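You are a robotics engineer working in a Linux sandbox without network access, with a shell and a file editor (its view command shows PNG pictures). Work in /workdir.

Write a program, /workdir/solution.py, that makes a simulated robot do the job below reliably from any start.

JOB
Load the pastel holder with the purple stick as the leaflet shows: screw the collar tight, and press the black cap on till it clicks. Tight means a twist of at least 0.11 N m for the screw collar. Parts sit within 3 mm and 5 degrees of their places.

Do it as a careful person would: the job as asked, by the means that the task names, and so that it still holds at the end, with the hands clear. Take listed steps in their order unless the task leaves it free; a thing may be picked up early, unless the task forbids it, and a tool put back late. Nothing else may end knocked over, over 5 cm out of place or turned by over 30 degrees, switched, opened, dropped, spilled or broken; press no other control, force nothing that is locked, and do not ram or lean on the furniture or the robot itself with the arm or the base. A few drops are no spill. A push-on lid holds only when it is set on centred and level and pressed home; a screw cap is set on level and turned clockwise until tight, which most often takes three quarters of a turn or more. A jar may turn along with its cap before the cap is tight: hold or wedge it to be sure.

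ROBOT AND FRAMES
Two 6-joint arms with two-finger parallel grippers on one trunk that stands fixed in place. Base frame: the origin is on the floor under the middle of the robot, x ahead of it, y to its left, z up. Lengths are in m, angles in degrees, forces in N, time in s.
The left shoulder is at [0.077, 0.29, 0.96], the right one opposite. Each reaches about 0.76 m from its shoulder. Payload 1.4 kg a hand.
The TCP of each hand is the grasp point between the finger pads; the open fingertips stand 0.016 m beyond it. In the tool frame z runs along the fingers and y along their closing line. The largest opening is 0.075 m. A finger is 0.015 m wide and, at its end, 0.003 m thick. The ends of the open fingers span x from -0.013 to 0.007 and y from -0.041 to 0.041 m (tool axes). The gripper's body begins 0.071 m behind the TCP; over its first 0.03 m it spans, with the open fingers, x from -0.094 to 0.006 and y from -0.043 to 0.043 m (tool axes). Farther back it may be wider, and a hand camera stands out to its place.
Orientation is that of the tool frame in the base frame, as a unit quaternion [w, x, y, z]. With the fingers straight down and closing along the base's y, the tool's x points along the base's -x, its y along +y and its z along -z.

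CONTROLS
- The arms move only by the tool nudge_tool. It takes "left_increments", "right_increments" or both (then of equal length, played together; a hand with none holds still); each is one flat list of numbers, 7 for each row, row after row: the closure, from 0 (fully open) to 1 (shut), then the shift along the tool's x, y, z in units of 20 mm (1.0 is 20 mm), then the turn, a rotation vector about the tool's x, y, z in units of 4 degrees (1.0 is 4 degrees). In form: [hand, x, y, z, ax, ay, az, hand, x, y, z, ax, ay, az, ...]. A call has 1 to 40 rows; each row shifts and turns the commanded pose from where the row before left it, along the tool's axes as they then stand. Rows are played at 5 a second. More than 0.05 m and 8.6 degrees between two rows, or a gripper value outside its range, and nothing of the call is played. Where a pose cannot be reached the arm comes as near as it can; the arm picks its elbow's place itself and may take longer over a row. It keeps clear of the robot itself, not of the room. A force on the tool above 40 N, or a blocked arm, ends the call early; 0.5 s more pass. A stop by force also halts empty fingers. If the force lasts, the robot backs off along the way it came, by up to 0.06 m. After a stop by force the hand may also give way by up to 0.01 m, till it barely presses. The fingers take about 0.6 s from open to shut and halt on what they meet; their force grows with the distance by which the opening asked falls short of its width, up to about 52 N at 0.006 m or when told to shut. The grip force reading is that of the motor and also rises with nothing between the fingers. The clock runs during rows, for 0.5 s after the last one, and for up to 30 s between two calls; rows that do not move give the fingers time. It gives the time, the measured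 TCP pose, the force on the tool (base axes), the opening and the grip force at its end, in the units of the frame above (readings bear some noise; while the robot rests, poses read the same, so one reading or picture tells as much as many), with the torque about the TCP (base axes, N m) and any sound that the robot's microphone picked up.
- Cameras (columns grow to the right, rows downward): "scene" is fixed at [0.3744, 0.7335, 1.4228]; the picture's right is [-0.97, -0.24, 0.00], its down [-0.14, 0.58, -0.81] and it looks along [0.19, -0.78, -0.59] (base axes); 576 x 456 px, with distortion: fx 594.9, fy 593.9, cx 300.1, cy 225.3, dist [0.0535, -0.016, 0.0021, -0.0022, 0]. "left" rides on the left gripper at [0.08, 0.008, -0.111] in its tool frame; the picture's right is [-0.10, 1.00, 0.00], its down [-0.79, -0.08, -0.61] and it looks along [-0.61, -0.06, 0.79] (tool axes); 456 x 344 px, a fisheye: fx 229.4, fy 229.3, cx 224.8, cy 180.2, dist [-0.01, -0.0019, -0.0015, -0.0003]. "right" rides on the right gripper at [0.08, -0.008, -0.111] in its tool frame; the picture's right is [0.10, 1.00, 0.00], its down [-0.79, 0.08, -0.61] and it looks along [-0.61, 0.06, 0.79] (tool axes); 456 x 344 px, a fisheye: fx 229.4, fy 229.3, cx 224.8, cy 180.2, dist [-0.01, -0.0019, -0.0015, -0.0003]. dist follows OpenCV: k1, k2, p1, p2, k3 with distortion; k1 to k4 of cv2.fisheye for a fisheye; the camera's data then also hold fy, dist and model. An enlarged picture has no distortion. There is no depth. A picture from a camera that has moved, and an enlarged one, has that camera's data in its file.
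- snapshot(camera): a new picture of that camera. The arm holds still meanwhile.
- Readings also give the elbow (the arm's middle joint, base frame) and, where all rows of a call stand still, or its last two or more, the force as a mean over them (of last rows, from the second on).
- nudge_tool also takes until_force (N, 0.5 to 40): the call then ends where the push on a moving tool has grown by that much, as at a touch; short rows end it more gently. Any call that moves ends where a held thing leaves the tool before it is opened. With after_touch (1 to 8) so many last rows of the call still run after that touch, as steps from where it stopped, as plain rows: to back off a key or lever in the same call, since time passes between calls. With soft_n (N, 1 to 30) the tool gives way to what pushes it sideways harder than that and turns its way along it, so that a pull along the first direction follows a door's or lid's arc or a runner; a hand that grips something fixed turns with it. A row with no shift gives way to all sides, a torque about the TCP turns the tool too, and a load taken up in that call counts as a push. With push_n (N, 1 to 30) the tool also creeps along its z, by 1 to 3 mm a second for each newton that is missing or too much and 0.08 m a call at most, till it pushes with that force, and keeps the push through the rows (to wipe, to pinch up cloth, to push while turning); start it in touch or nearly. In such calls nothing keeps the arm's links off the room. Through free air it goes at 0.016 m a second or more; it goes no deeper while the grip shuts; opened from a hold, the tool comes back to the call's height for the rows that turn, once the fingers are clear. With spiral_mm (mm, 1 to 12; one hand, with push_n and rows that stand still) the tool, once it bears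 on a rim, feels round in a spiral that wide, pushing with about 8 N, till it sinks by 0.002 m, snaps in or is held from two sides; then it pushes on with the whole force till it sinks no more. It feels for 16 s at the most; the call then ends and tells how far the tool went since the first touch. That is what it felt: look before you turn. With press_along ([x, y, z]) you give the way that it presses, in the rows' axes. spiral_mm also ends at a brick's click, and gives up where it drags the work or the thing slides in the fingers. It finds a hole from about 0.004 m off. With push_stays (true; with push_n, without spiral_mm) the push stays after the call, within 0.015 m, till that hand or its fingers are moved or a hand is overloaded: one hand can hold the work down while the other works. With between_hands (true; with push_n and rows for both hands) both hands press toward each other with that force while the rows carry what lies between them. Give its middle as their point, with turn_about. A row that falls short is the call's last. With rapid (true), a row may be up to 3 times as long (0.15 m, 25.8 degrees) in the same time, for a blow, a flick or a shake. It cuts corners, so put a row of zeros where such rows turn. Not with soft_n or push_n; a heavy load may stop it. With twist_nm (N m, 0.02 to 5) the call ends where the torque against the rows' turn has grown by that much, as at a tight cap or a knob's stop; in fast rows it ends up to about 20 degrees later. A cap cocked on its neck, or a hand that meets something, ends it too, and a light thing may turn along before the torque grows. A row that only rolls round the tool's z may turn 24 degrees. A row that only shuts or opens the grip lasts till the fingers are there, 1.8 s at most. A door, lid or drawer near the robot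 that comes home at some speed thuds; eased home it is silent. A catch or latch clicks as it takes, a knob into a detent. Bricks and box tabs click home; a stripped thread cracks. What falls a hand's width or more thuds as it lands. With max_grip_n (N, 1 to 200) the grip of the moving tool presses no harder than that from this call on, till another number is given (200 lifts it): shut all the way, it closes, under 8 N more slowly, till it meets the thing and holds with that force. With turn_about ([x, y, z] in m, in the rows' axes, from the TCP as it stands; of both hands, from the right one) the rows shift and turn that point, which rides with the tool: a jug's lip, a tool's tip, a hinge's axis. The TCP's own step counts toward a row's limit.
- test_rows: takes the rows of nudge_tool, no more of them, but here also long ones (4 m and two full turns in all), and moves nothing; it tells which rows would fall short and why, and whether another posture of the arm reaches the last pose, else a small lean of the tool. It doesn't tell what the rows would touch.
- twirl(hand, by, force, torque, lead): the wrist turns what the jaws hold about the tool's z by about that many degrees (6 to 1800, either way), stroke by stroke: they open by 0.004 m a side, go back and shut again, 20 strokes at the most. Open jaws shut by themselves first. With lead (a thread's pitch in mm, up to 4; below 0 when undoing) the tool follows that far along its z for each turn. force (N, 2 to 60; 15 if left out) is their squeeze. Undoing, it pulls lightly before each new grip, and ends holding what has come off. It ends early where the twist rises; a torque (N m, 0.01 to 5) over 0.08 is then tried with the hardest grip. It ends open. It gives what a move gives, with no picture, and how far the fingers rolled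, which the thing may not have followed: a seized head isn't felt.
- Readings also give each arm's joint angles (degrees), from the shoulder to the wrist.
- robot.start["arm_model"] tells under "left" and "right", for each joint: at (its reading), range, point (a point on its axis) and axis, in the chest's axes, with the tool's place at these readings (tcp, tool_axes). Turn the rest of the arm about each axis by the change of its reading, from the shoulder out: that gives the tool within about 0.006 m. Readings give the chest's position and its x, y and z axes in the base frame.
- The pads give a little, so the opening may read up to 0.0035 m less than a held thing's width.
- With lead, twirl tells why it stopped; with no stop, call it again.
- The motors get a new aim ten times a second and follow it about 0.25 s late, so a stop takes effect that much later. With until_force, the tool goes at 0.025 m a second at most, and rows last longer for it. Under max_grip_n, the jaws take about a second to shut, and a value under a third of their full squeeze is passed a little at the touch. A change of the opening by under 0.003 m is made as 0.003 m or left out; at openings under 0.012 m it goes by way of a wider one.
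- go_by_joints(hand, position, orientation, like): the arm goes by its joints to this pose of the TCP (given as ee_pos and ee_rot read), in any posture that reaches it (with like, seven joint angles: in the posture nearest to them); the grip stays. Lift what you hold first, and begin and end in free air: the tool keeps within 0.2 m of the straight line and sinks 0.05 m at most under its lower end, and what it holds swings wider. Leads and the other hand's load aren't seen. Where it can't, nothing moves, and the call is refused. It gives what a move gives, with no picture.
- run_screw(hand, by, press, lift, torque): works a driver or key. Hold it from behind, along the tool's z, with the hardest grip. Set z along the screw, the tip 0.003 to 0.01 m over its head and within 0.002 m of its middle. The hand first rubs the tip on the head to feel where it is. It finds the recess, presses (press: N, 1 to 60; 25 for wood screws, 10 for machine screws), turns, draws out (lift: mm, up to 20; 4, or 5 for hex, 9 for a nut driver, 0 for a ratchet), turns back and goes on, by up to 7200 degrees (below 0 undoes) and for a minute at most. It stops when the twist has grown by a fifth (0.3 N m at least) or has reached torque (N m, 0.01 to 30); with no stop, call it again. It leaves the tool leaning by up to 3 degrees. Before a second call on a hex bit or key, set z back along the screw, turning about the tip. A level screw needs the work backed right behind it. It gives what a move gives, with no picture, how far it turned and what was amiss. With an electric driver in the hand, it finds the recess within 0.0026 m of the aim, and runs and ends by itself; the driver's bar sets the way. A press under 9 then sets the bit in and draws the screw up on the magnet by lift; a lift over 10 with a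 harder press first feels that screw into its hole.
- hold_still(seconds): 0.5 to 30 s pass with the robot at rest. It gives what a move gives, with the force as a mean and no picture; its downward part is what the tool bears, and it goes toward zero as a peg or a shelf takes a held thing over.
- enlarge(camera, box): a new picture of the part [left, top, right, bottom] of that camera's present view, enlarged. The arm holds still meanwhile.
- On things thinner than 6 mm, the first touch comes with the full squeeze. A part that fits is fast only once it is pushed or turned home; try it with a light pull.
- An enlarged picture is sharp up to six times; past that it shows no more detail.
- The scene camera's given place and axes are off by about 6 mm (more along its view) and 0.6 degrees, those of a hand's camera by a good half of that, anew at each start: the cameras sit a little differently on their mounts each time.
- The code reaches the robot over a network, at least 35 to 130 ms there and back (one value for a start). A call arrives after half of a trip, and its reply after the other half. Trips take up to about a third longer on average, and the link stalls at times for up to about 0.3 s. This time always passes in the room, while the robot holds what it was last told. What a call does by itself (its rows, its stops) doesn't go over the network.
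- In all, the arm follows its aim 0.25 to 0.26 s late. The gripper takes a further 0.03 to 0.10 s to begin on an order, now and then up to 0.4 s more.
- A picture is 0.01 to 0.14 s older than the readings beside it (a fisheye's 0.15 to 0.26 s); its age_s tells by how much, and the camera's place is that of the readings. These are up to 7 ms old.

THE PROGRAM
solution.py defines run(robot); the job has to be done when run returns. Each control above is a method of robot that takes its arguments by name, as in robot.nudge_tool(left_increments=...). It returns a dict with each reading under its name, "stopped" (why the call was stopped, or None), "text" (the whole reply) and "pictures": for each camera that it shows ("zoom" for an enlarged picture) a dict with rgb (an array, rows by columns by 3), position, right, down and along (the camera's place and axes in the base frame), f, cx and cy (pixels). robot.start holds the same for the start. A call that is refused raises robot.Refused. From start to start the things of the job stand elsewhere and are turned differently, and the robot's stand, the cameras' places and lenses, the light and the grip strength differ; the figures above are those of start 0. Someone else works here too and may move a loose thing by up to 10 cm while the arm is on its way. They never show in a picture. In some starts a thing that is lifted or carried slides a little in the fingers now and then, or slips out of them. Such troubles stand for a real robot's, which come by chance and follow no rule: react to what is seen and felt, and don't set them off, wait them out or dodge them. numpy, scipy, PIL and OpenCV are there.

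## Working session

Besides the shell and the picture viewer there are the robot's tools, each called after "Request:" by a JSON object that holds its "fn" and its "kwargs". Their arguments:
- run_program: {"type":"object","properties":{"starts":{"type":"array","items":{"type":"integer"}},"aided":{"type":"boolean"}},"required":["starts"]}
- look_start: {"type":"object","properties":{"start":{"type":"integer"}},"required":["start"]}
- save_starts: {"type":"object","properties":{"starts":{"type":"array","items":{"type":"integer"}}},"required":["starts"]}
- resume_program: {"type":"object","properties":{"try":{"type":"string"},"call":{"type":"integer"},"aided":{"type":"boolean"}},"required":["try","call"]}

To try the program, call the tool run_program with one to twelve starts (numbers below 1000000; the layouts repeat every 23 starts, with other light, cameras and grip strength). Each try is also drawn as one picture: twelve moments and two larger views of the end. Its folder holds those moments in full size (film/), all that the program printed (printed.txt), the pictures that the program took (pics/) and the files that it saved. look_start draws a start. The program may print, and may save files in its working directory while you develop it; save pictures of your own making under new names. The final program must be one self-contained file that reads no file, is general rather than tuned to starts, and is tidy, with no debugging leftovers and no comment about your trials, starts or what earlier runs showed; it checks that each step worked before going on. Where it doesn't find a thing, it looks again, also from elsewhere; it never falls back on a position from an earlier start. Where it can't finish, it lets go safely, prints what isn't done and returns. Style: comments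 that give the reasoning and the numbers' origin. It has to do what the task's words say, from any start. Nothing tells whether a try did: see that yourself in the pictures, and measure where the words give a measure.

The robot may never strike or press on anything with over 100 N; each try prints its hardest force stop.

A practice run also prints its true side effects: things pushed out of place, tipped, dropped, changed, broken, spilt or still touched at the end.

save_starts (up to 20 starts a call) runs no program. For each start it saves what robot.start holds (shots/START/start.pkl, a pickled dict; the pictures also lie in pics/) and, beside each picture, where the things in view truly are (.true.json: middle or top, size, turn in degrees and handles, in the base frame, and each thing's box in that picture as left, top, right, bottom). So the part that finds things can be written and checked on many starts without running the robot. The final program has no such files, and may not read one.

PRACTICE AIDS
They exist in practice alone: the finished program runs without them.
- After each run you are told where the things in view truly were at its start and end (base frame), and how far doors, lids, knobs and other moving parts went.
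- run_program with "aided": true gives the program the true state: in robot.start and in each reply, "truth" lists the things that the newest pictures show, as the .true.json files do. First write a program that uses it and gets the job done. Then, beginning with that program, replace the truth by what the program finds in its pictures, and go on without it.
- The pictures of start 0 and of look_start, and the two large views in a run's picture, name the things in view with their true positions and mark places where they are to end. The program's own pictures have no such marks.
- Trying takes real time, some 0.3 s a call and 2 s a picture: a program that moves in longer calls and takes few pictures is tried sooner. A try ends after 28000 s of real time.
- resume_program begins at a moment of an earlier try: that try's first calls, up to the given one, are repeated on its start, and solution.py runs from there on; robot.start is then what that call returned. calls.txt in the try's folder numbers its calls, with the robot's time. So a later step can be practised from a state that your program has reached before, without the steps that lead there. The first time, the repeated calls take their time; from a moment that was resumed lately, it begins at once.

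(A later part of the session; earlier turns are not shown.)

View /workdir/dev/out/m.png

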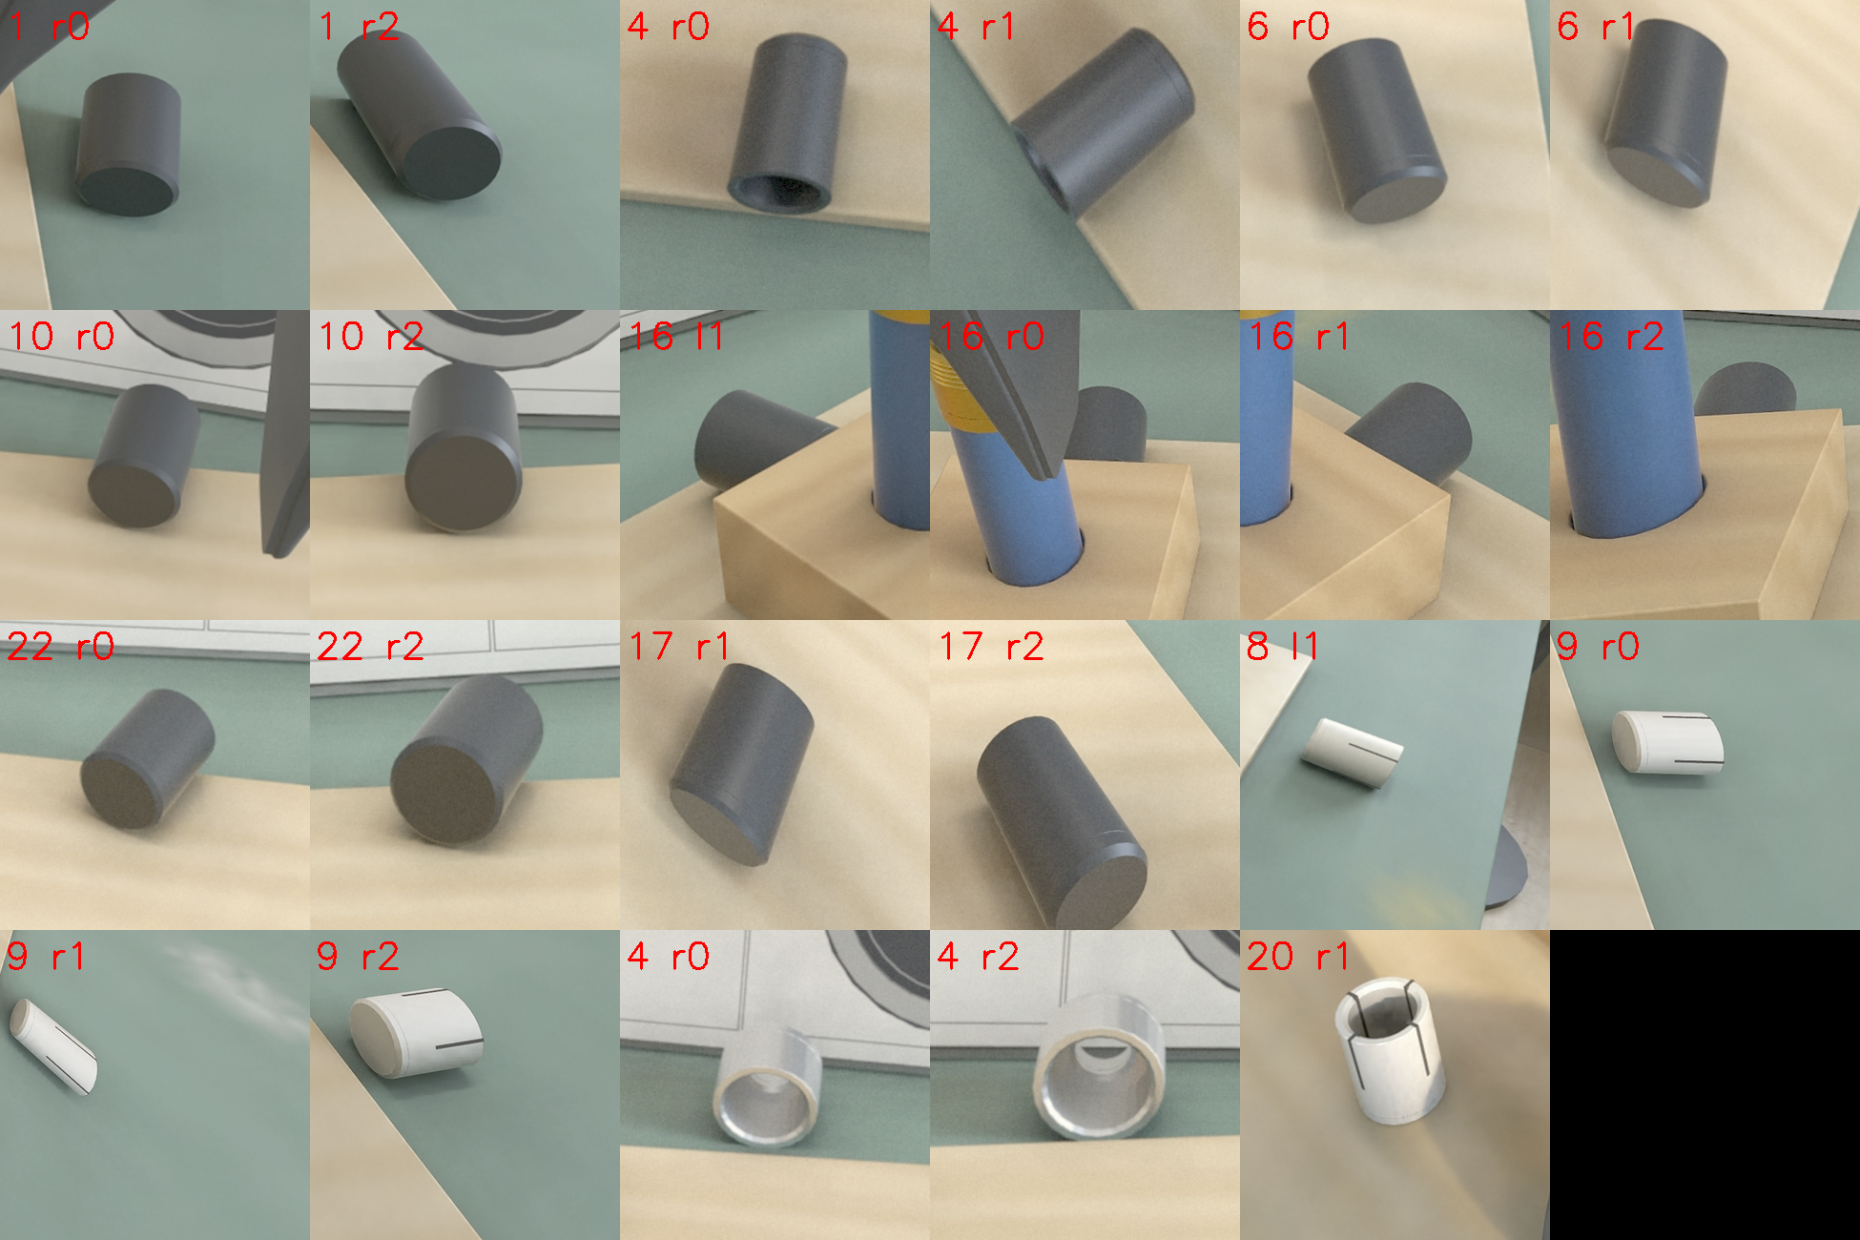

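```bash
cd /workdir; wc -l src/*.py dev/*.py; cat src/a_geom.py src/b_shapes.py
```

```text
   105 src/a_geom.py
   175 src/b_shapes.py
   310 src/c_vision.py
   147 src/c_vision2.py
   396 src/d_arm.py
   104 src/e_plan.py
   337 src/f_job.py
    35 dev/aid.py
   106 dev/dbg.py
    44 dev/kin.py
    11 dev/list.py
    14 dev/mont.py
    39 dev/rig.py
    16 dev/scr.py
    27 dev/sv.py
    16 dev/t1.py
     9 dev/t10.py
     9 dev/t11.py
    10 dev/t12.py
    14 dev/t13.py
    24 dev/t14.py
    41 dev/t15.py
    30 dev/t16.py
    18 dev/t17.py
    18 dev/t18.py
    18 dev/t19.py
    15 dev/t2.py
    30 dev/t20.py
     8 dev/t21.py
    10 dev/t22.py
    14 dev/t23.py
    14 dev/t24.py
     9 dev/t25.py
    17 dev/t26.py
    15 dev/t27.py
    21 dev/t28.py
     9 dev/t29.py
    22 dev/t3.py
    40 dev/t4.py
    10 dev/t5.py
    22 dev/t6.py
    45 dev/t7.py
     6 dev/t8.py
    17 dev/t9.py
    64 dev/vis.py
  2461 total
import cv2
import numpy as np
from scipy.linalg import block_diag
from scipy.spatial import ConvexHull
from scipy.spatial.transform import Rotation

MM = 1e-3
DEG = np.pi / 180
UP = np.array([0.0, 0.0, 1.0])


class Trouble(Exception):
    """A step cannot be finished."""


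# ---------------------------------------------------------------- geometry

def norm(v):
    return float(np.linalg.norm(v))


def unit(v):
    v = np.asarray(v, float)
    return v / (np.linalg.norm(v, axis=-1, keepdims=True) + 1e-12)


def flat(v):
    """The horizontal part of a vector."""
    return np.array([v[0], v[1], 0.0])


def angle(a, b):
    return float(np.arccos(np.clip(unit(a) @ unit(b), -1, 1)))


def rot(vector):
    return cv2.Rodrigues(np.array(vector, float))[0]


def rotvec(R):
    v = np.array([R[2, 1] - R[1, 2], R[0, 2] - R[2, 0], R[1, 0] - R[0, 1]]) / 2
    sine, cosine = norm(v), (np.trace(R) - 1) / 2
    if cosine < -0.9:
        return Rotation.from_matrix(R).as_rotvec()
    return v * (np.arctan2(sine, cosine) / sine if sine > 1e-9 else 1.0)


def swing(a, b):
    """The shortest rotation from direction a to direction b."""
    axis = np.cross(a, b)
    if norm(axis) < 1e-9:
        axis = np.cross(a, [0.6, 0.8, 0.1])
    return rot(unit(axis) * angle(a, b))


def pose(R, p):
    T = np.eye(4)
    T[:3, :3], T[:3, 3] = R, p
    return T


def inverse(T):
    return pose(T[:3, :3].T, -T[:3, :3].T @ T[:3, 3])


def apply(T, points):
    return np.asarray(points, float) @ T[:3, :3].T + T[:3, 3]


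def shifted(T, shift):
    return pose(T[:3, :3], T[:3, 3] + shift)


def turned(T, R, about):
    return pose(R, about - R @ about) @ T


def twisted(T, twist):
    """T shifted by twist[:3] and turned about its own origin by twist[3:] (base axes)."""
    return pose(rot(twist[3:]) @ T[:3, :3], T[:3, 3] + twist[:3])


def twist_between(A, B):
    return np.r_[B[:3, 3] - A[:3, 3], rotvec(B[:3, :3] @ A[:3, :3].T)]


def spread(shift, turn):
    """Covariance of a twist from the standard deviations of its shift and its turn."""
    return np.diag(np.r_[np.ones(3) * shift, np.ones(3) * turn] ** 2)


def tool_axes(heading, lean, roll=0.0):
    """Fingers down, then leaned toward the heading; the camera is on the low side."""
    return (rot([0, 0, heading]) @ rot([0, -lean, 0]) @ np.diag([-1.0, 1.0, -1.0])
            @ rot([0, 0, roll]))


def azimuth(v):
    return float(np.arctan2(v[1], v[0]))


def level(heading):
    return np.array([np.cos(heading), np.sin(heading), 0.0])


# ---------------------------------------------------------------- shapes

class Convex:
    """A convex solid, for what it hides and what it touches."""

    def __init__(self, corners):
        self.corners = np.array(corners, float)
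        self.planes = np.unique(ConvexHull(self.corners).equations.round(6), axis=0)
        on = np.abs(self.corners @ self.planes[:, :3].T + self.planes[:, 3]) < 0.02 * MM
        self.skin = np.vstack([np.linspace(a, b, 2 + int(norm(a - b) / (12 * MM)))
                               for i, a in enumerate(self.corners) for j, b in enumerate(self.corners[:i])
                               if (on[i] & on[j]).sum() >= 2])

    def hides(self, points, eye):
        """Which of the sight lines from the points to the eye pass through it."""
        out = points @ self.planes[:, :3].T + self.planes[:, 3]
        rate = unit(eye - points) @ self.planes[:, :3].T
        at = -out / np.where(np.abs(rate) < 1e-9, 1e-9, rate)
        enter = np.where(rate < 0, at, 0.0).max(1)
        leave = np.where(rate >= 0, at, np.inf).min(1)
        return np.minimum(leave, np.linalg.norm(eye - points, axis=1)) - np.maximum(enter, 0) > 0.3 * MM

    def gap(self, points):
        """A lower bound of each point's distance from it."""
        return (points @ self.planes[:, :3].T + self.planes[:, 3]).max(-1)


def box(x, y, z):
    """A box from its limits in mm."""
    return Convex([(a * MM, b * MM, c * MM) for a in x for b in y for c in z])


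class Turned:
    """A solid of revolution about z; in mm, with its origin in the middle.

    tubes: (inner radius, outer radius, from, to); rings: (radius, height) of the edges that show.
    """

    def __init__(self, name, tubes, rings):
        self.name = name
        self.tubes = np.array(tubes, float) * MM
        self.rings = np.array(rings, float) * MM
        self.radius = self.tubes[:, 1].max()
        self.half = self.tubes[:, 3].max()
        self.skin = np.array([r * level(a) + h * UP for _, r, low, high in self.tubes if high - low > 3 * MM
                              for h in (low, high) for a in np.radians(range(0, 360, 30))])

    def hides(self, points, eye):
        d = unit(eye - points)
        a = d[:, 0] ** 2 + d[:, 1] ** 2 + 1e-12
        middle = -(points[:, 0] * d[:, 0] + points[:, 1] * d[:, 1]) / a
        nearest = ((points[:, :2] + middle[:, None] * d[:, :2]) ** 2).sum(1)
        dz = np.where(np.abs(d[:, 2]) < 1e-9, 1e-9, d[:, 2])
        hidden = np.zeros(len(points), bool)
        skin = 0.1 * MM  # so that the solid's own edges are not hidden by it
        for inner, outer, low, high in self.tubes:
            ends = np.stack([(low + skin - points[:, 2]) / dz, (high - skin - points[:, 2]) / dz])
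            first, last = np.maximum(ends.min(0), 0), ends.max(0)
            through = []
            for r in (outer - skin, inner + skin if inner else 0.0):
                chord = np.sqrt(np.maximum(r * r - nearest, 0) / a)
                through.append(np.maximum(np.minimum(last, middle + chord) - np.maximum(first, middle - chord), 0))
            hidden |= through[0] - through[1] > 0.05 * MM
        return hidden

    def gap(self, points):
        r, z = np.hypot(points[..., :1], points[..., 1:2]), points[..., 2:]
        out = np.maximum(r - self.tubes[:, 1], 0)
        beyond = np.maximum(np.maximum(self.tubes[:, 2] - z, z - self.tubes[:, 3]), 0)
        return np.hypot(out, beyond).min(-1)

    def edges(self, eye):
        """Points on the rings and on the walls' outlines, with their tangents."""
        points, tangents = [], []
        for r, h in self.rings:
            a = np.linspace(0, 2 * np.pi, int(2 * np.pi * r / (1.5 * MM)), endpoint=False)
            points.append(np.stack([r * np.cos(a), r * np.sin(a), h + 0 * a], 1))
            tangents.append(np.stack([-np.sin(a), np.cos(a), 0 * a], 1))
        for _, r, low, high in self.tubes:
            if r < np.hypot(eye[0], eye[1]) and high - low > 3 * MM:
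                h = np.arange(low + 1.2 * MM, high - 1.0 * MM, 1.0 * MM)
                for side in (-1, 1):
                    rim = r * level(azimuth(eye) + side * np.arccos(r / np.hypot(eye[0], eye[1])))
                    points.append(rim + h[:, None] * UP)
                    tangents.append(np.tile(UP, (len(h), 1)))
        return np.vstack(points), np.vstack(tangents)


# The parts' sizes were measured in enlarged pictures. Each has z up as it sits in the holder.
BARREL = Turned('barrel', [(0, 12, -52.5, 32.5), (0, 13, 32.5, 36.5), (10.4, 13, 36.5, 44),
                           (10.4, 13.3, 44, 51.5), (11.4, 12.9, 51.5, 52.5)],
                [(12.9, 52.5), (10.3, 51.5), (13, 32.5)])
COLLET = Turned('collet', [(0, 9.2, -14, -13.2), (0, 10, -13.2, -11), (7.5, 10, -11, 13), (8.5, 10, 13, 14)],
                [(10, 14), (8.5, 14), (7.5, 13), (10, -13.2)])
STICK = Turned('purple stick', [(0, 7, -27.5, 27.5)], [(7, 27.2), (7, -27.2)])
COLLAR = Turned('collar', [(13.8, 17, -15.5, 4.5), (7.7, 17, 4.5, 8.5), (7.7, 10.5, 8.5, 15.5)],
                [(17, -15.5), (13.8, -15.5), (17, 8.5), (10.5, 8.5), (10.5, 15.5), (7.7, 15.5)])
CAP = Turned('cap', [(12, 14, -18, -17), (10.9, 14, -17, 15), (0, 14, 15, 18)],
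             [(14, -18), (10.9, -17), (14, 17.7)])

# The board and what is fixed on it, from the middle of its top.
TABLE_Z = 0.740
BOARD_Z = 0.748
BOARD_HALF = np.array([0.11, 0.22])
BOARD = box((-110, 110), (-220, 220), (-8, 0))
BLOCK = box((-5, 65), (-35, 35), (0, 32))
RACK = box((-20, 20), (50, 200), (0, 18))
SOCKET = np.array([0.030, 0.0, 0.0])
RACK_STICKS = np.array([[0.0, 0.075, 0.0275], [0.0, 0.175, 0.0275]])
# The leaflet leans back from its foot; it is made 40 mm wider here, as its ends are found less well.
LEAFLET = Convex(np.array([(x, y, z) for y in (-230, 230) for x, z in ((0, 0), (120, 265), (195, 0))]) * MM)

# The hand in the tool frame, as the other hand's camera shows it; a finger's inner face is at y = 0.
FINGER_TIP = Convex(np.array([(7, 0, 16), (-4, 0, 16), (7, 2.5, 16), (-4, 2.5, 16),
                              (7, 0, -18), (-33, 0, -18), (7, 8, -18), (-33, 7, -18)]) * MM)
FINGER_ROOT = Convex(np.array([(7, 0, -18), (-33, 0, -18), (7, 8, -18), (-33, 7, -18), (7, 0, -61), (7, 27, -61),
                               (7, 27, -50), (-94, 0, -49), (-94, 0, -61), (-94, 14, -61)]) * MM)
HAND = [box((-94, 7), (-46, 46), (-84, -61)), box((-75, -13), (-31, 31), (-200, -84)),
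        box((-14, 100), (-21, 21), (-132, -100))]  # the fingers' rails, the motors, the camera on its stalk
FOREARM = box((-40, 40), (-40, 40), (-40, 300))


class Thing:
    """A shape at a pose."""

    def __init__(self, shape, T):
        self.shape, self.T = shape, T

    @property
    def at(self):
        return self.T[:3, 3]

    @property
    def axis(self):
        return self.T[:3, 2]

    @property
    def skin(self):
        return apply(self.T, self.shape.skin)

    def end(self, side):
        """The middle of a turned thing's upper (+1) or lower (-1) end."""
        return self.at + side * self.shape.half * self.axis

    def moved(self, T):
        return Thing(self.shape, T @ self.T)

    def hides(self, points, eye):
        back = inverse(self.T)
        return self.shape.hides(apply(back, points), apply(back, eye))

    def gap(self, points):
        return self.shape.gap(apply(inverse(self.T), points))


def standing(shape, at, axis=UP):
    return Thing(shape, pose(swing(UP, axis), at))


def hand_solids(opening, T=np.eye(4)):
    sides = [T @ pose(np.diag([1.0, s, 1.0]), [0, s * opening / 2, 0]) for s in (1, -1)]
    return [Thing(shape, S) for shape in (FINGER_TIP, FINGER_ROOT) for S in sides] + [Thing(s, T) for s in HAND]


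def clearance(poses, solids, obstacles):
    """For each pose (n x 4 x 4) of the solids, their least distance from the table and the obstacles."""
    R, p = poses[:, :3, :3], poses[:, None, :3, 3]
    points = np.vstack([s.skin for s in solids]) @ R.transpose(0, 2, 1) + p
    gaps = points[..., 2].min(1) - TABLE_Z
    for obstacle in obstacles:
        gaps = np.minimum(gaps, obstacle.gap(points).min(1))
        if isinstance(obstacle.shape, Turned):  # slim enough to pass between the solids' edges
            local = (obstacle.skin - p) @ R
            gaps = np.minimum(gaps, np.min([s.gap(local).min(1) for s in solids], 0))
    return gaps
```

```bash
cd /workdir; cat src/c_vision.py
```

```text
# ---------------------------------------------------------------- pictures

class View:
    """One picture, with the best knowledge of where its camera was."""

    def __init__(self, picture):
        self.rgb = np.array(picture['rgb'], np.float32)
        u, _, v = np.linalg.svd(np.array([picture['right'], picture['down'], picture['along']], float).T)
        self.given = pose(u @ v, picture['position'])
        self.T = self.given.copy()
        self.cov = spread(1 * MM, 0.2 * DEG)
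        self.focal = np.array([picture['f'], picture.get('fy', picture['f'])], float)
        self.centre = np.array([picture['cx'], picture['cy']], float) - 0.5  # pixels' middles are at halves
        self.model, self.dist = picture.get('model'), picture.get('dist')
        self.size = np.array(self.rgb.shape[1::-1])
        self.smooth = cv2.GaussianBlur(self.rgb, (0, 0), 0.7 if self.model else 1.0)
        self.screens = []

    @property
    def eye(self):
        return self.T[:3, 3]

    def tint(self, gains):
        self.rgb, self.smooth = self.rgb * gains, self.smooth * gains

    def project(self, points):
        X = (np.asarray(points, float) - self.eye) @ self.T[:3, :3]
        k = self.dist
        if self.model == 'fisheye':
            r = np.hypot(X[..., 0], X[..., 1]) + 1e-12
            t = np.arctan2(r, X[..., 2])
            n = X[..., :2] * (t * np.polyval([k[3], k[2], k[1], k[0], 1], t * t) / r)[..., None]
        else:
            n = X[..., :2] / np.maximum(X[..., 2:], 1e-3)
            if self.model:
                x, y = n[..., 0], n[..., 1]
                r2 = np.minimum(x * x + y * y, 1.0)
                gain = np.polyval([k[4], k[1], k[0], 1], r2)
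                n = np.stack([x * gain + 2 * k[2] * x * y + k[3] * (r2 + 2 * x * x),
                              y * gain + k[2] * (r2 + 2 * y * y) + 2 * k[3] * x * y], -1)
        return n * self.focal + self.centre

    def slopes(self, points):
        """Pixels per metre along each base axis, for each point."""
        uv = self.project(points)
        return uv, np.stack([(self.project(points + 1e-5 * e) - uv) / 1e-5 for e in np.eye(3)], -1)

    def inside(self, uv, margin=2):
        return ((uv > margin) & (uv < self.size - 1 - margin)).all(-1)

    def sees(self, points, others=()):
        seen = self.inside(self.project(points))
        for thing in (*self.screens, *others):
            seen &= ~thing.hides(points, self.eye)
        return seen

    def sample(self, uv, image=None):
        uv = np.asarray(uv, np.float32)
        return cv2.remap(self.smooth if image is None else image, uv[..., 0], uv[..., 1],
                         cv2.INTER_LINEAR, borderMode=cv2.BORDER_REPLICATE)


def chroma(rgb):
    """The logarithms of red and of blue over green; they stay the same in a shadow."""
    return np.log((rgb[..., ::2] + 8) / (rgb[..., 1:2] + 8))


# In a picture without a colour cast. Grey lies at 0.35 on the way from mat to wood, and 0.16 beside it.
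MAT = np.array([-0.17, -0.10])
MAT_TO_WOOD = np.array([0.30, -0.13])


def woodiness(rgb):
    """0 for the mat's colour, 1 for the wood's."""
    return (chroma(rgb) - MAT) @ MAT_TO_WOOD / (MAT_TO_WOOD @ MAT_TO_WOOD)


def blueness(rgb):
    """0 for mat, wood and their blends; more for grey, and far more for purple."""
    return (chroma(rgb) - MAT) @ unit(MAT_TO_WOOD[::-1] * [-1, 1])


def grid(xs, ys, z):
    return np.stack(np.meshgrid(xs, ys, [z], indexing='ij'), -1)[:, :, 0]


def white_balance(view):
    """Gains that give the mat, the greenest wide thing on the table, its usual colour; None if too little shows."""
    points = grid(np.arange(0.25, 0.75, 0.01), np.arange(-0.4, 0.4, 0.01), TABLE_Z).reshape(-1, 3)
    colours = view.sample(view.project(points)[None])[0][view.sees(points)]
    hues = chroma(colours[colours[:, 1] > 70])
    if len(hues) < 300:
        return None
    red, blue = np.exp(MAT - np.median(hues[hues[:, 0] < np.quantile(hues[:, 0], 0.1) + 0.09], 0))
    return np.array([red, 1, blue], np.float32)


def any_step(inner, outer):
    """Strength of any change of colour, as a share of the brightness there."""
    return np.linalg.norm(inner - outer, axis=-1) / (np.linalg.norm(inner + outer, axis=-1) / 2 + 60)


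def wood_step(inner, outer):
    """Strength of a change from the board (more red than green) to the mat (more green than red)."""
    return ((inner[..., 0] - inner[..., 1]) - (outer[..., 0] - outer[..., 1])) / 60


def dark_step(inner, outer):
    """Strength of a change from a black finger to anything brighter."""
    return (outer - inner).sum(-1) / 400 * (inner.sum(-1) < 330)


class Outline:
    """Model edges in one view, each with the picture's edge strength across it."""

    def __init__(self, view, points, tangents, reach, step=any_step, outward=None):
        self.view, self.points = view, points
        uv, slopes = view.slopes(points)
        along = unit(np.einsum('nij,nj->ni', slopes, tangents))
        across = along[:, ::-1] * [1, -1]
        if outward is not None:
            across *= np.sign(np.einsum('ni,nij,nj->n', across, slopes, outward))[:, None]
        self.uv, self.across = uv, across
        self.pull = np.einsum('ni,nij->nj', across, slopes)
        self.offsets = np.arange(-np.ceil(reach), np.ceil(reach) + 0.1, 0.5)
        wide = np.arange(self.offsets[0] - 3, self.offsets[-1] + 3.1, 0.5)
        line = uv[:, None] + wide[:, None] * across[:, None]
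        colour = sum(view.sample(line + s * along[:, None]) for s in (-1.5, 0, 1.5)) / 3
        self.strength = np.maximum(step(colour[:, 4:-8], colour[:, 8:-4]), 0) * view.inside(line[:, 6:-6])
        if step is wood_step:
            inner, outer = colour[:, :-12], colour[:, 12:]
            self.strength *= (woodiness(inner) > 0.5) & (woodiness(outer) < 0.33) & (outer.sum(-1) > 90)
        g = self.strength
        self.peaks = np.zeros(g.shape, bool)
        self.peaks[:, 1:-1] = (g[:, 1:-1] > g[:, :-2]) & (g[:, 1:-1] >= g[:, 2:]) & (g[:, 1:-1] > 0.025)

    def match(self, expected, sigma):
        """For each point the likeliest edge near its expected offset: (offset, weight)."""
        merit = self.peaks * np.minimum(self.strength / 0.12, 1) ** 0.7 * (1 + np.minimum(self.strength, 1))
        merit = merit / (1 + ((self.offsets - expected[:, None]) / sigma) ** 2) ** 2
        rows, best = np.arange(len(merit)), np.clip(merit.argmax(1), 1, merit.shape[1] - 2)
        a, b, c = (self.strength[rows, best + k] for k in (-1, 0, 1))
        fine = np.clip(0.5 * (a - c) / np.minimum(a - 2 * b + c, -1e-9), -0.5, 0.5)
        return self.offsets[best] + 0.5 * fine, np.minimum(merit[rows, best], 1)

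    def rates(self, about):
        """Pixels across each edge per unit of a twist about that point."""
        return np.hstack([self.pull, np.cross(self.points - about, self.pull)])


def solve_edges(outlines, rates, residual0, prior_info, sigmas, noise=0.7):
    """The step x that lays the outlines on the pictures' edges; rates give pixels per unit of x.

    Returns the step, the information that the edges gave and each outline's share of matches.
    """
    x = np.zeros(len(residual0))
    for sigma in sigmas:
        info, pull, shares = np.zeros_like(prior_info), np.zeros(len(x)), []
        for outline, J in zip(outlines, rates):
            offset, weight = outline.match(J @ x, sigma)
            scale = weight / max(noise, sigma / 2) ** 2
            info += J.T @ (J * scale[:, None])
            pull += J.T @ (scale * offset)
            shares.append(weight)
        x = np.linalg.solve(info + prior_info, pull - prior_info @ residual0)
    return x, info, shares


def board_edges(board, eye):
    """The board's outline against the mat: the foot of the sides that face the eye, else the top."""
    points, outward = [], []
    local_eye = apply(inverse(board), eye)
    for out in ([1, 0, 0], [-1, 0, 0], [0, 1, 0], [0, -1, 0]):
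        out = np.array(out, float)
        middle, run = out * np.r_[BOARD_HALF, 0], np.abs(np.cross(out, UP)) * np.r_[BOARD_HALF, 0]
        if (local_eye - middle) @ out > 0:
            middle[2] = TABLE_Z - BOARD_Z
        count = int(norm(run) / (4 * MM))
        points.append(middle + np.linspace(-0.97, 0.97, count)[:, None] * run)
        outward.append(np.tile(out, (count, 1)))
    outward = np.vstack(outward) @ board[:3, :3].T
    return apply(board, np.vstack(points)), np.cross(outward, UP), outward


def finger_edges(T, opening):
    """The fingers' outlines as their own camera sees them (mm, measured from its pictures)."""
    lines = [((7, 1.9, 12), (7, 5.4, -8), (0, 1, 0), 14), ((7, 6.7, -14), (7, 17.7, -40), (0, 1, 0), 14),
             ((7, 0.3, 13.2), (7, 1.3, 13.2), (0, 0, 1), 4), ((-11.5, 0, 11), (-33.2, 0, -20), (0, -1, 0), 14)]
    points, tangents, outward = [], [], []
    for side in (1, -1):
        for a, b, out, count in lines:
            a, b = (np.array([p[0] * MM, side * (p[1] * MM + opening / 2), p[2] * MM]) for p in (a, b))
            points.append(np.linspace(a, b, count))
            tangents.append(np.tile(unit(b - a), (count, 1)))
            outward.append(np.tile(np.multiply(out, [1, side, 1]), (count, 1)))
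    return apply(T, np.vstack(points)), np.vstack(tangents) @ T[:3, :3].T, np.vstack(outward) @ T[:3, :3].T


def locate_camera(view, edges, step, reaches, things=(), screened=True):
    """Corrects view.T so that the known edges fit. Returns (information, number of matches)."""
    prior, prior_info = view.T.copy(), np.linalg.inv(view.cov)
    for reach in reaches:
        points, tangents, outward = edges(view.eye)
        seen = view.sees(points, things) if screened else view.inside(view.project(points))
        if seen.sum() < 10:
            return np.zeros((6, 6)), 0
        outline = Outline(view, points[seen], tangents[seen], reach, step, outward[seen])
        x, info, weights = solve_edges([outline], [-outline.rates(view.eye)], twist_between(prior, view.T),
                                       prior_info, np.geomspace(reach, max(reach / 4, 1), 5))
        view.T = twisted(view.T, x)
    return info, int((weights[0] > 0.3).sum())


def shown_edges(view, thing, others):
    """The points on the thing's edges that this view shows, with their tangents."""
    points, tangents = thing.shape.edges(apply(inverse(thing.T), view.eye))
    points, tangents = apply(thing.T, points), tangents @ thing.T[:3, :3].T
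    seen = view.sees(points, (thing, *(t for t in others if t is not thing)))
    return points[seen], tangents[seen]


class EdgeMaps:
    """A view's edge strength in eight directions, at a given grain (m a pixel), to slide outlines over."""

    def __init__(self, view, point, reach, grain=0.4 * MM):
        self.view = view
        self.scale = min(norm(point - view.eye) / view.focal[0] / grain, 1.0)
        self.reach = int(reach / norm(point - view.eye) * view.focal[0] * self.scale) + 1
        small = cv2.GaussianBlur(cv2.resize(view.rgb, None, fx=self.scale, fy=self.scale,
                                            interpolation=cv2.INTER_AREA), (0, 0), 0.7)
        gx, gy = (cv2.Sobel(small, -1, *d) / 4 / (np.linalg.norm(small, axis=2, keepdims=True) + 60)
                  for d in ((1, 0), (0, 1)))
        g = [np.linalg.norm(np.cos(a) * gx + np.sin(a) * gy, axis=2) for a in np.arange(8) * np.pi / 8]
        self.maps = []
        for k in range(8):
            edge = np.maximum(g[k] - g[k - 4] - 0.01, 0).astype(np.float32)
            edge = cv2.GaussianBlur(edge / (edge + 0.06), (0, 0), 0.8)
            self.maps.append(np.pad(edge - cv2.blur(edge, (15, 15)), self.reach + 1))

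    def scores(self, points, tangents):
        """The mean strength under these edges for each shift within reach."""
        uv, slopes = self.view.slopes(points)
        along = np.einsum('nij,nj->ni', slopes, tangents)
        kinds = np.round(np.arctan2(along[:, 0], -along[:, 1]) / (np.pi / 8)).astype(int) % 8
        side = 2 * self.reach + 1
        total = np.zeros((side, side), np.float32)
        for (u, v), k in zip(np.floor((uv + 0.5) * self.scale).astype(int), kinds):
            total += self.maps[k][v + 1:v + 1 + side, u + 1:u + 1 + side]
        return total / max(len(points), 30)

    def best(self, points, tangents):
        """The best score and its shift in the view's pixels; of like scores the nearer wins."""
        steps = np.arange(-self.reach, self.reach + 1)
        scores = self.scores(points, tangents) * (1 - 0.2 * (steps ** 2 + steps[:, None] ** 2) / self.reach ** 2)
        v, u = np.unravel_index(scores.argmax(), scores.shape)
        return float(scores[v, u]), steps[[u, v]] / self.scale


def fit_things(views, things, cov, reach, others=()):
    """Moves the things (and, within their covariance, the cameras) till their edges fit in all views.

    cov is that of all the things' twists. They are first slid as a whole within reach (m).
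    Returns for each thing its share of matched edge points.
    """
    movers = [*things, *views]
    priors = [m.T.copy() for m in movers]
    prior_info = np.linalg.inv(block_diag(cov, *[v.cov for v in views]))

    def sightings():
        for j, view in enumerate(views):
            for i, thing in enumerate(things):
                points, tangents = shown_edges(view, thing, (*things, *others))
                if len(points) >= 12:
                    yield i, j, points, tangents

    def spread_out(i, j, rates):
        J = np.zeros((len(rates(views[j].eye)), len(movers), 6))
        J[:, i], J[:, len(things) + j] = rates(things[i].at), -rates(views[j].eye)
        return J.reshape(len(J), -1)

    def take(step):
        for m, twist in zip(movers, step.reshape(-1, 6)):
            m.T = twisted(m.T, twist)

    if reach:
        maps = [EdgeMaps(view, things[0].at, reach) for view in views]
        info, pull = prior_info.copy(), np.zeros(len(prior_info))
        for i, j, points, tangents in sightings():
            score, shift = maps[j].best(points, tangents)
            middle, slopes = points.mean(0), views[j].slopes(points.mean(0))[1]
            J = spread_out(i, j, lambda about: np.hstack([slopes, np.cross(middle - about, slopes)]))
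            weight = (maps[j].scale * score / 0.3) ** 2
            info, pull = info + weight * J.T @ J, pull + weight * J.T @ shift
        take(np.linalg.solve(info, pull))
    for near in (1.5 * MM, 1.0 * MM, 0.7 * MM, 0.5 * MM, 0.4 * MM):
        outlines, rates, owners = [], [], []
        for i, j, points, tangents in sightings():
            pixels = max(near * views[j].focal[0] / norm(things[i].at - views[j].eye), 2.0)
            outlines.append(Outline(views[j], points, tangents, pixels))
            rates.append(spread_out(i, j, outlines[-1].rates))
            owners.append(i)
        if not outlines:
            return np.zeros(len(things))
        wide = max(outline.offsets[-1] for outline in outlines)
        residual = np.concatenate([twist_between(p, m.T) for p, m in zip(priors, movers)])
        step, info, weights = solve_edges(outlines, rates, residual, prior_info,
                                          np.geomspace(wide / 1.5, max(wide / 4, 1.2), 5), noise=1.5)
        take(step)
    return np.array([np.concatenate([[0.0]] + [w for w, i in zip(weights, owners) if i == k]).mean()
                     for k in range(len(things))])
```

```bash
cd /workdir; cat src/c_vision2.py
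```

```text
# ---------------------------------------------------------------- finding things

CELL = 3 * MM
TABLE_X, TABLE_Y = np.arange(0.15, 0.95, CELL), np.arange(-0.65, 0.65, CELL)


def lay_pattern(plan, pattern, height):
    """Lays the pattern (a function of x and y about its middle) over a plan of the table.

    Returns the best score (1 at most) and the pattern's pose.
    """
    around = grid(*[np.arange(-0.27, 0.27 + CELL / 2, CELL)] * 2, 0)
    best = -np.inf, None
    for yaw in np.radians(np.arange(-30, 31, 1.0)):
        weights = pattern(*np.moveaxis(around @ rot(yaw * UP), -1, 0)[:2])
        scores = cv2.filter2D(np.float32(plan), -1, np.float32(weights / np.abs(weights).sum()))
        i, k = np.unravel_index(scores.argmax(), scores.shape)
        if scores[i, k] > best[0]:
            best = scores[i, k], pose(rot(yaw * UP), [TABLE_X[i], TABLE_Y[k], height])
    return best


def find_board(view):
    """The board, by its colour: wood inside its outline, mat around it."""
    def pattern(x, y):
        out = np.maximum(np.abs(x) - BOARD_HALF[0], np.abs(y) - BOARD_HALF[1])
        return (out < 0) * np.where(out > -0.02, 1.0, 0.3) - ((out > 0) & (out < 0.02))

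    uv = view.project(grid(TABLE_X, TABLE_Y, BOARD_Z))
    return lay_pattern(np.clip(4 * woodiness(view.sample(uv)) - 1.6, -1, 1) * view.inside(uv), pattern, BOARD_Z)


def plan_of(views, measure, height, things, region):
    """The mean of a measure of the pictures over the table's cells, at that height; near views count more.

    Only sight lines that pass the height and meet the table within the region count.
    """
    cells = grid(TABLE_X, TABLE_Y, height)
    where = region(cells)
    points = cells[where]
    total, count = np.zeros(where.shape), np.full(where.shape, 0.4)
    for view in views:
        rays = points - view.eye
        seen = view.sees(points, things) & region(points + rays * (TABLE_Z - height) / rays[:, 2:])
        weight = seen * 0.3 / np.linalg.norm(rays, axis=1)
        total[where] += weight * view.sample(view.project(cells), np.float32(measure(view.smooth)))[where]
        count[where] += weight
    return total / count


def find_border(views, board, things, measure, near, far):
    """A line 0.42 m long, between these distances behind the board's middle, across which the measure rises."""
    def region(points):
        x, y, _ = np.moveaxis(apply(inverse(board), points), -1, 0)
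        return (x > near) & (x < far) & (np.abs(y) < 0.35)

    plan = plan_of(views, lambda rgb: np.clip(measure(rgb), -1, 1), TABLE_Z, things, region)
    return lay_pattern(plan, lambda x, y: np.sign(x) * (np.abs(x) < 0.015) * (np.abs(y) < 0.21), TABLE_Z)


def paper(rgb):
    return blueness(rgb) / 0.06 - 1


def mat(rgb):
    return np.minimum((0.3 - woodiness(rgb)) / 0.15, (0.13 - blueness(rgb)) / 0.04)


def likeness(shape, rgb):
    """How much each pixel looks like the part, from 0 to 1."""
    blue, light = blueness(rgb), rgb.mean(-1)
    if shape is STICK:
        return np.clip((blue - 0.3) / 0.2, 0, 1) * (woodiness(rgb) > -0.4)
    grey = np.clip(blue / 0.15, 0, 1) * (blue < 0.4)
    if shape is CAP:
        return np.clip((100 - light) / 40, 0, 1) * (0.5 + 0.5 * grey)
    # Metal has sharp lights and dark holes, unlike the smudges on the mat.
    contrast = cv2.morphologyEx(light, cv2.MORPH_GRADIENT, np.ones((9, 9))) / 100
    return grey * np.clip(contrast, 0.3, 1)


def blobs(views, shape, things, region):
    """Places, the likeliest first, where the views agree on a spot that looks like the part."""
    height = BOARD_Z + 0.012
    plan = np.float32(plan_of(views, lambda rgb: likeness(shape, rgb), height, things, region))
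    scores = cv2.GaussianBlur(plan, (0, 0), 0.005 / CELL) - cv2.GaussianBlur(plan, (0, 0), 0.03 / CELL)
    peaks = np.argwhere((scores == cv2.dilate(scores, np.ones((15, 15)))) & (scores > 0.08))
    return sorted(((scores[i, k], np.array([TABLE_X[i], TABLE_Y[k], height])) for i, k in peaks), key=lambda b: -b[0])


# Ways in which a part may stand or lie: upright, upside down, level, and tipped over the board's edge.
ATTITUDES = [(0.0, UP), (0.0, -UP)] + [(tip, np.cos(slant) * UP + np.sin(slant) * level(heading))
                                        for tip, slant, count in ((0, 90, 24), (1, 76, 24), (1, 104, 24),
                                                                  (1, 20, 8), (1, 160, 8))
                                        for slant in [slant * DEG] for heading in np.arange(count) * 2 * np.pi / count]


def resting(shape, point, axis, floor):
    """The part with that axis, its lowest point on the floor."""
    part = standing(shape, flat(point), axis)
    return part.moved(pose(np.eye(3), (floor - part.skin[:, 2].min()) * UP))


def evidence(views, part, others):
    """How many more of the part's edge points meet edges in the pictures than would by chance, and their share."""
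    weights = [np.zeros(1)]
    for view in views:
        points, tangents = shown_edges(view, part, others)
        if len(points) >= 12:
            pixels = max(0.4 * MM * view.focal[0] / norm(part.at - view.eye), 1.5)
            weights.append(Outline(view, points, tangents, 2 * pixels).match(np.zeros(len(points)), pixels)[1])
    weights = np.concatenate(weights)
    return (weights - 0.35).sum(), weights.mean()


def recognise(views, shapes, point, reach, floors, others):
    """The part and pose near the point that explain the pictures best: (evidence, share, part)."""
    ball = point + 0.04 * (np.array(list(np.ndindex(5, 5, 3))) / [2, 2, 4] - [1, 1, 0])
    for view in views:  # only what can hide the place need be tried
        view.screens = [s for s in (*view.screens, *others) if s.hides(ball, view.eye).any()]
    maps = [EdgeMaps(view, point, reach, 0.9 * MM) for view in views]
    guesses = []
    for shape in shapes:
        for tipped, axis in ATTITUDES:
            if len(floors) > 1 or not tipped:
                part = resting(shape, point, axis, np.mean(floors))
                score, info, pull = 0.0, np.diag([1e-3, 1e-3, 0.05]) / MM ** 2, np.zeros(3)
                for view, edge_maps in zip(views, maps):
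                    points, tangents = shown_edges(view, part, ())
                    if len(points) >= 12:
                        strength, shift = edge_maps.best(points, tangents)
                        J = view.slopes(points.mean(0))[1] * edge_maps.scale
                        score += (strength - 0.06) * len(points)
                        info, pull = info + J.T @ J, pull + J.T @ shift * edge_maps.scale
                guesses.append((score * (1 - 0.05 * tipped), shape, part.at + np.linalg.solve(info, pull), axis))
    guesses = sorted(guesses, key=lambda guess: -guess[0])[:5]
    # An end that is open looks much like one that is shut: the best guess is also tried end for end.
    guesses.append((*guesses[0][:3], -guesses[0][3]))
    found, cameras = [], [view.T for view in views]
    for _, shape, at, axis in guesses:
        part = standing(shape, at, axis)
        for _ in range(2):
            fit_things(views, [part], spread(3 * MM, 8 * DEG), 0.003)
        found.append((*evidence(views, part, ()), part))
        for view, T in zip(views, cameras):
            view.T = T
    return sorted(found, key=lambda f: -f[0])
```

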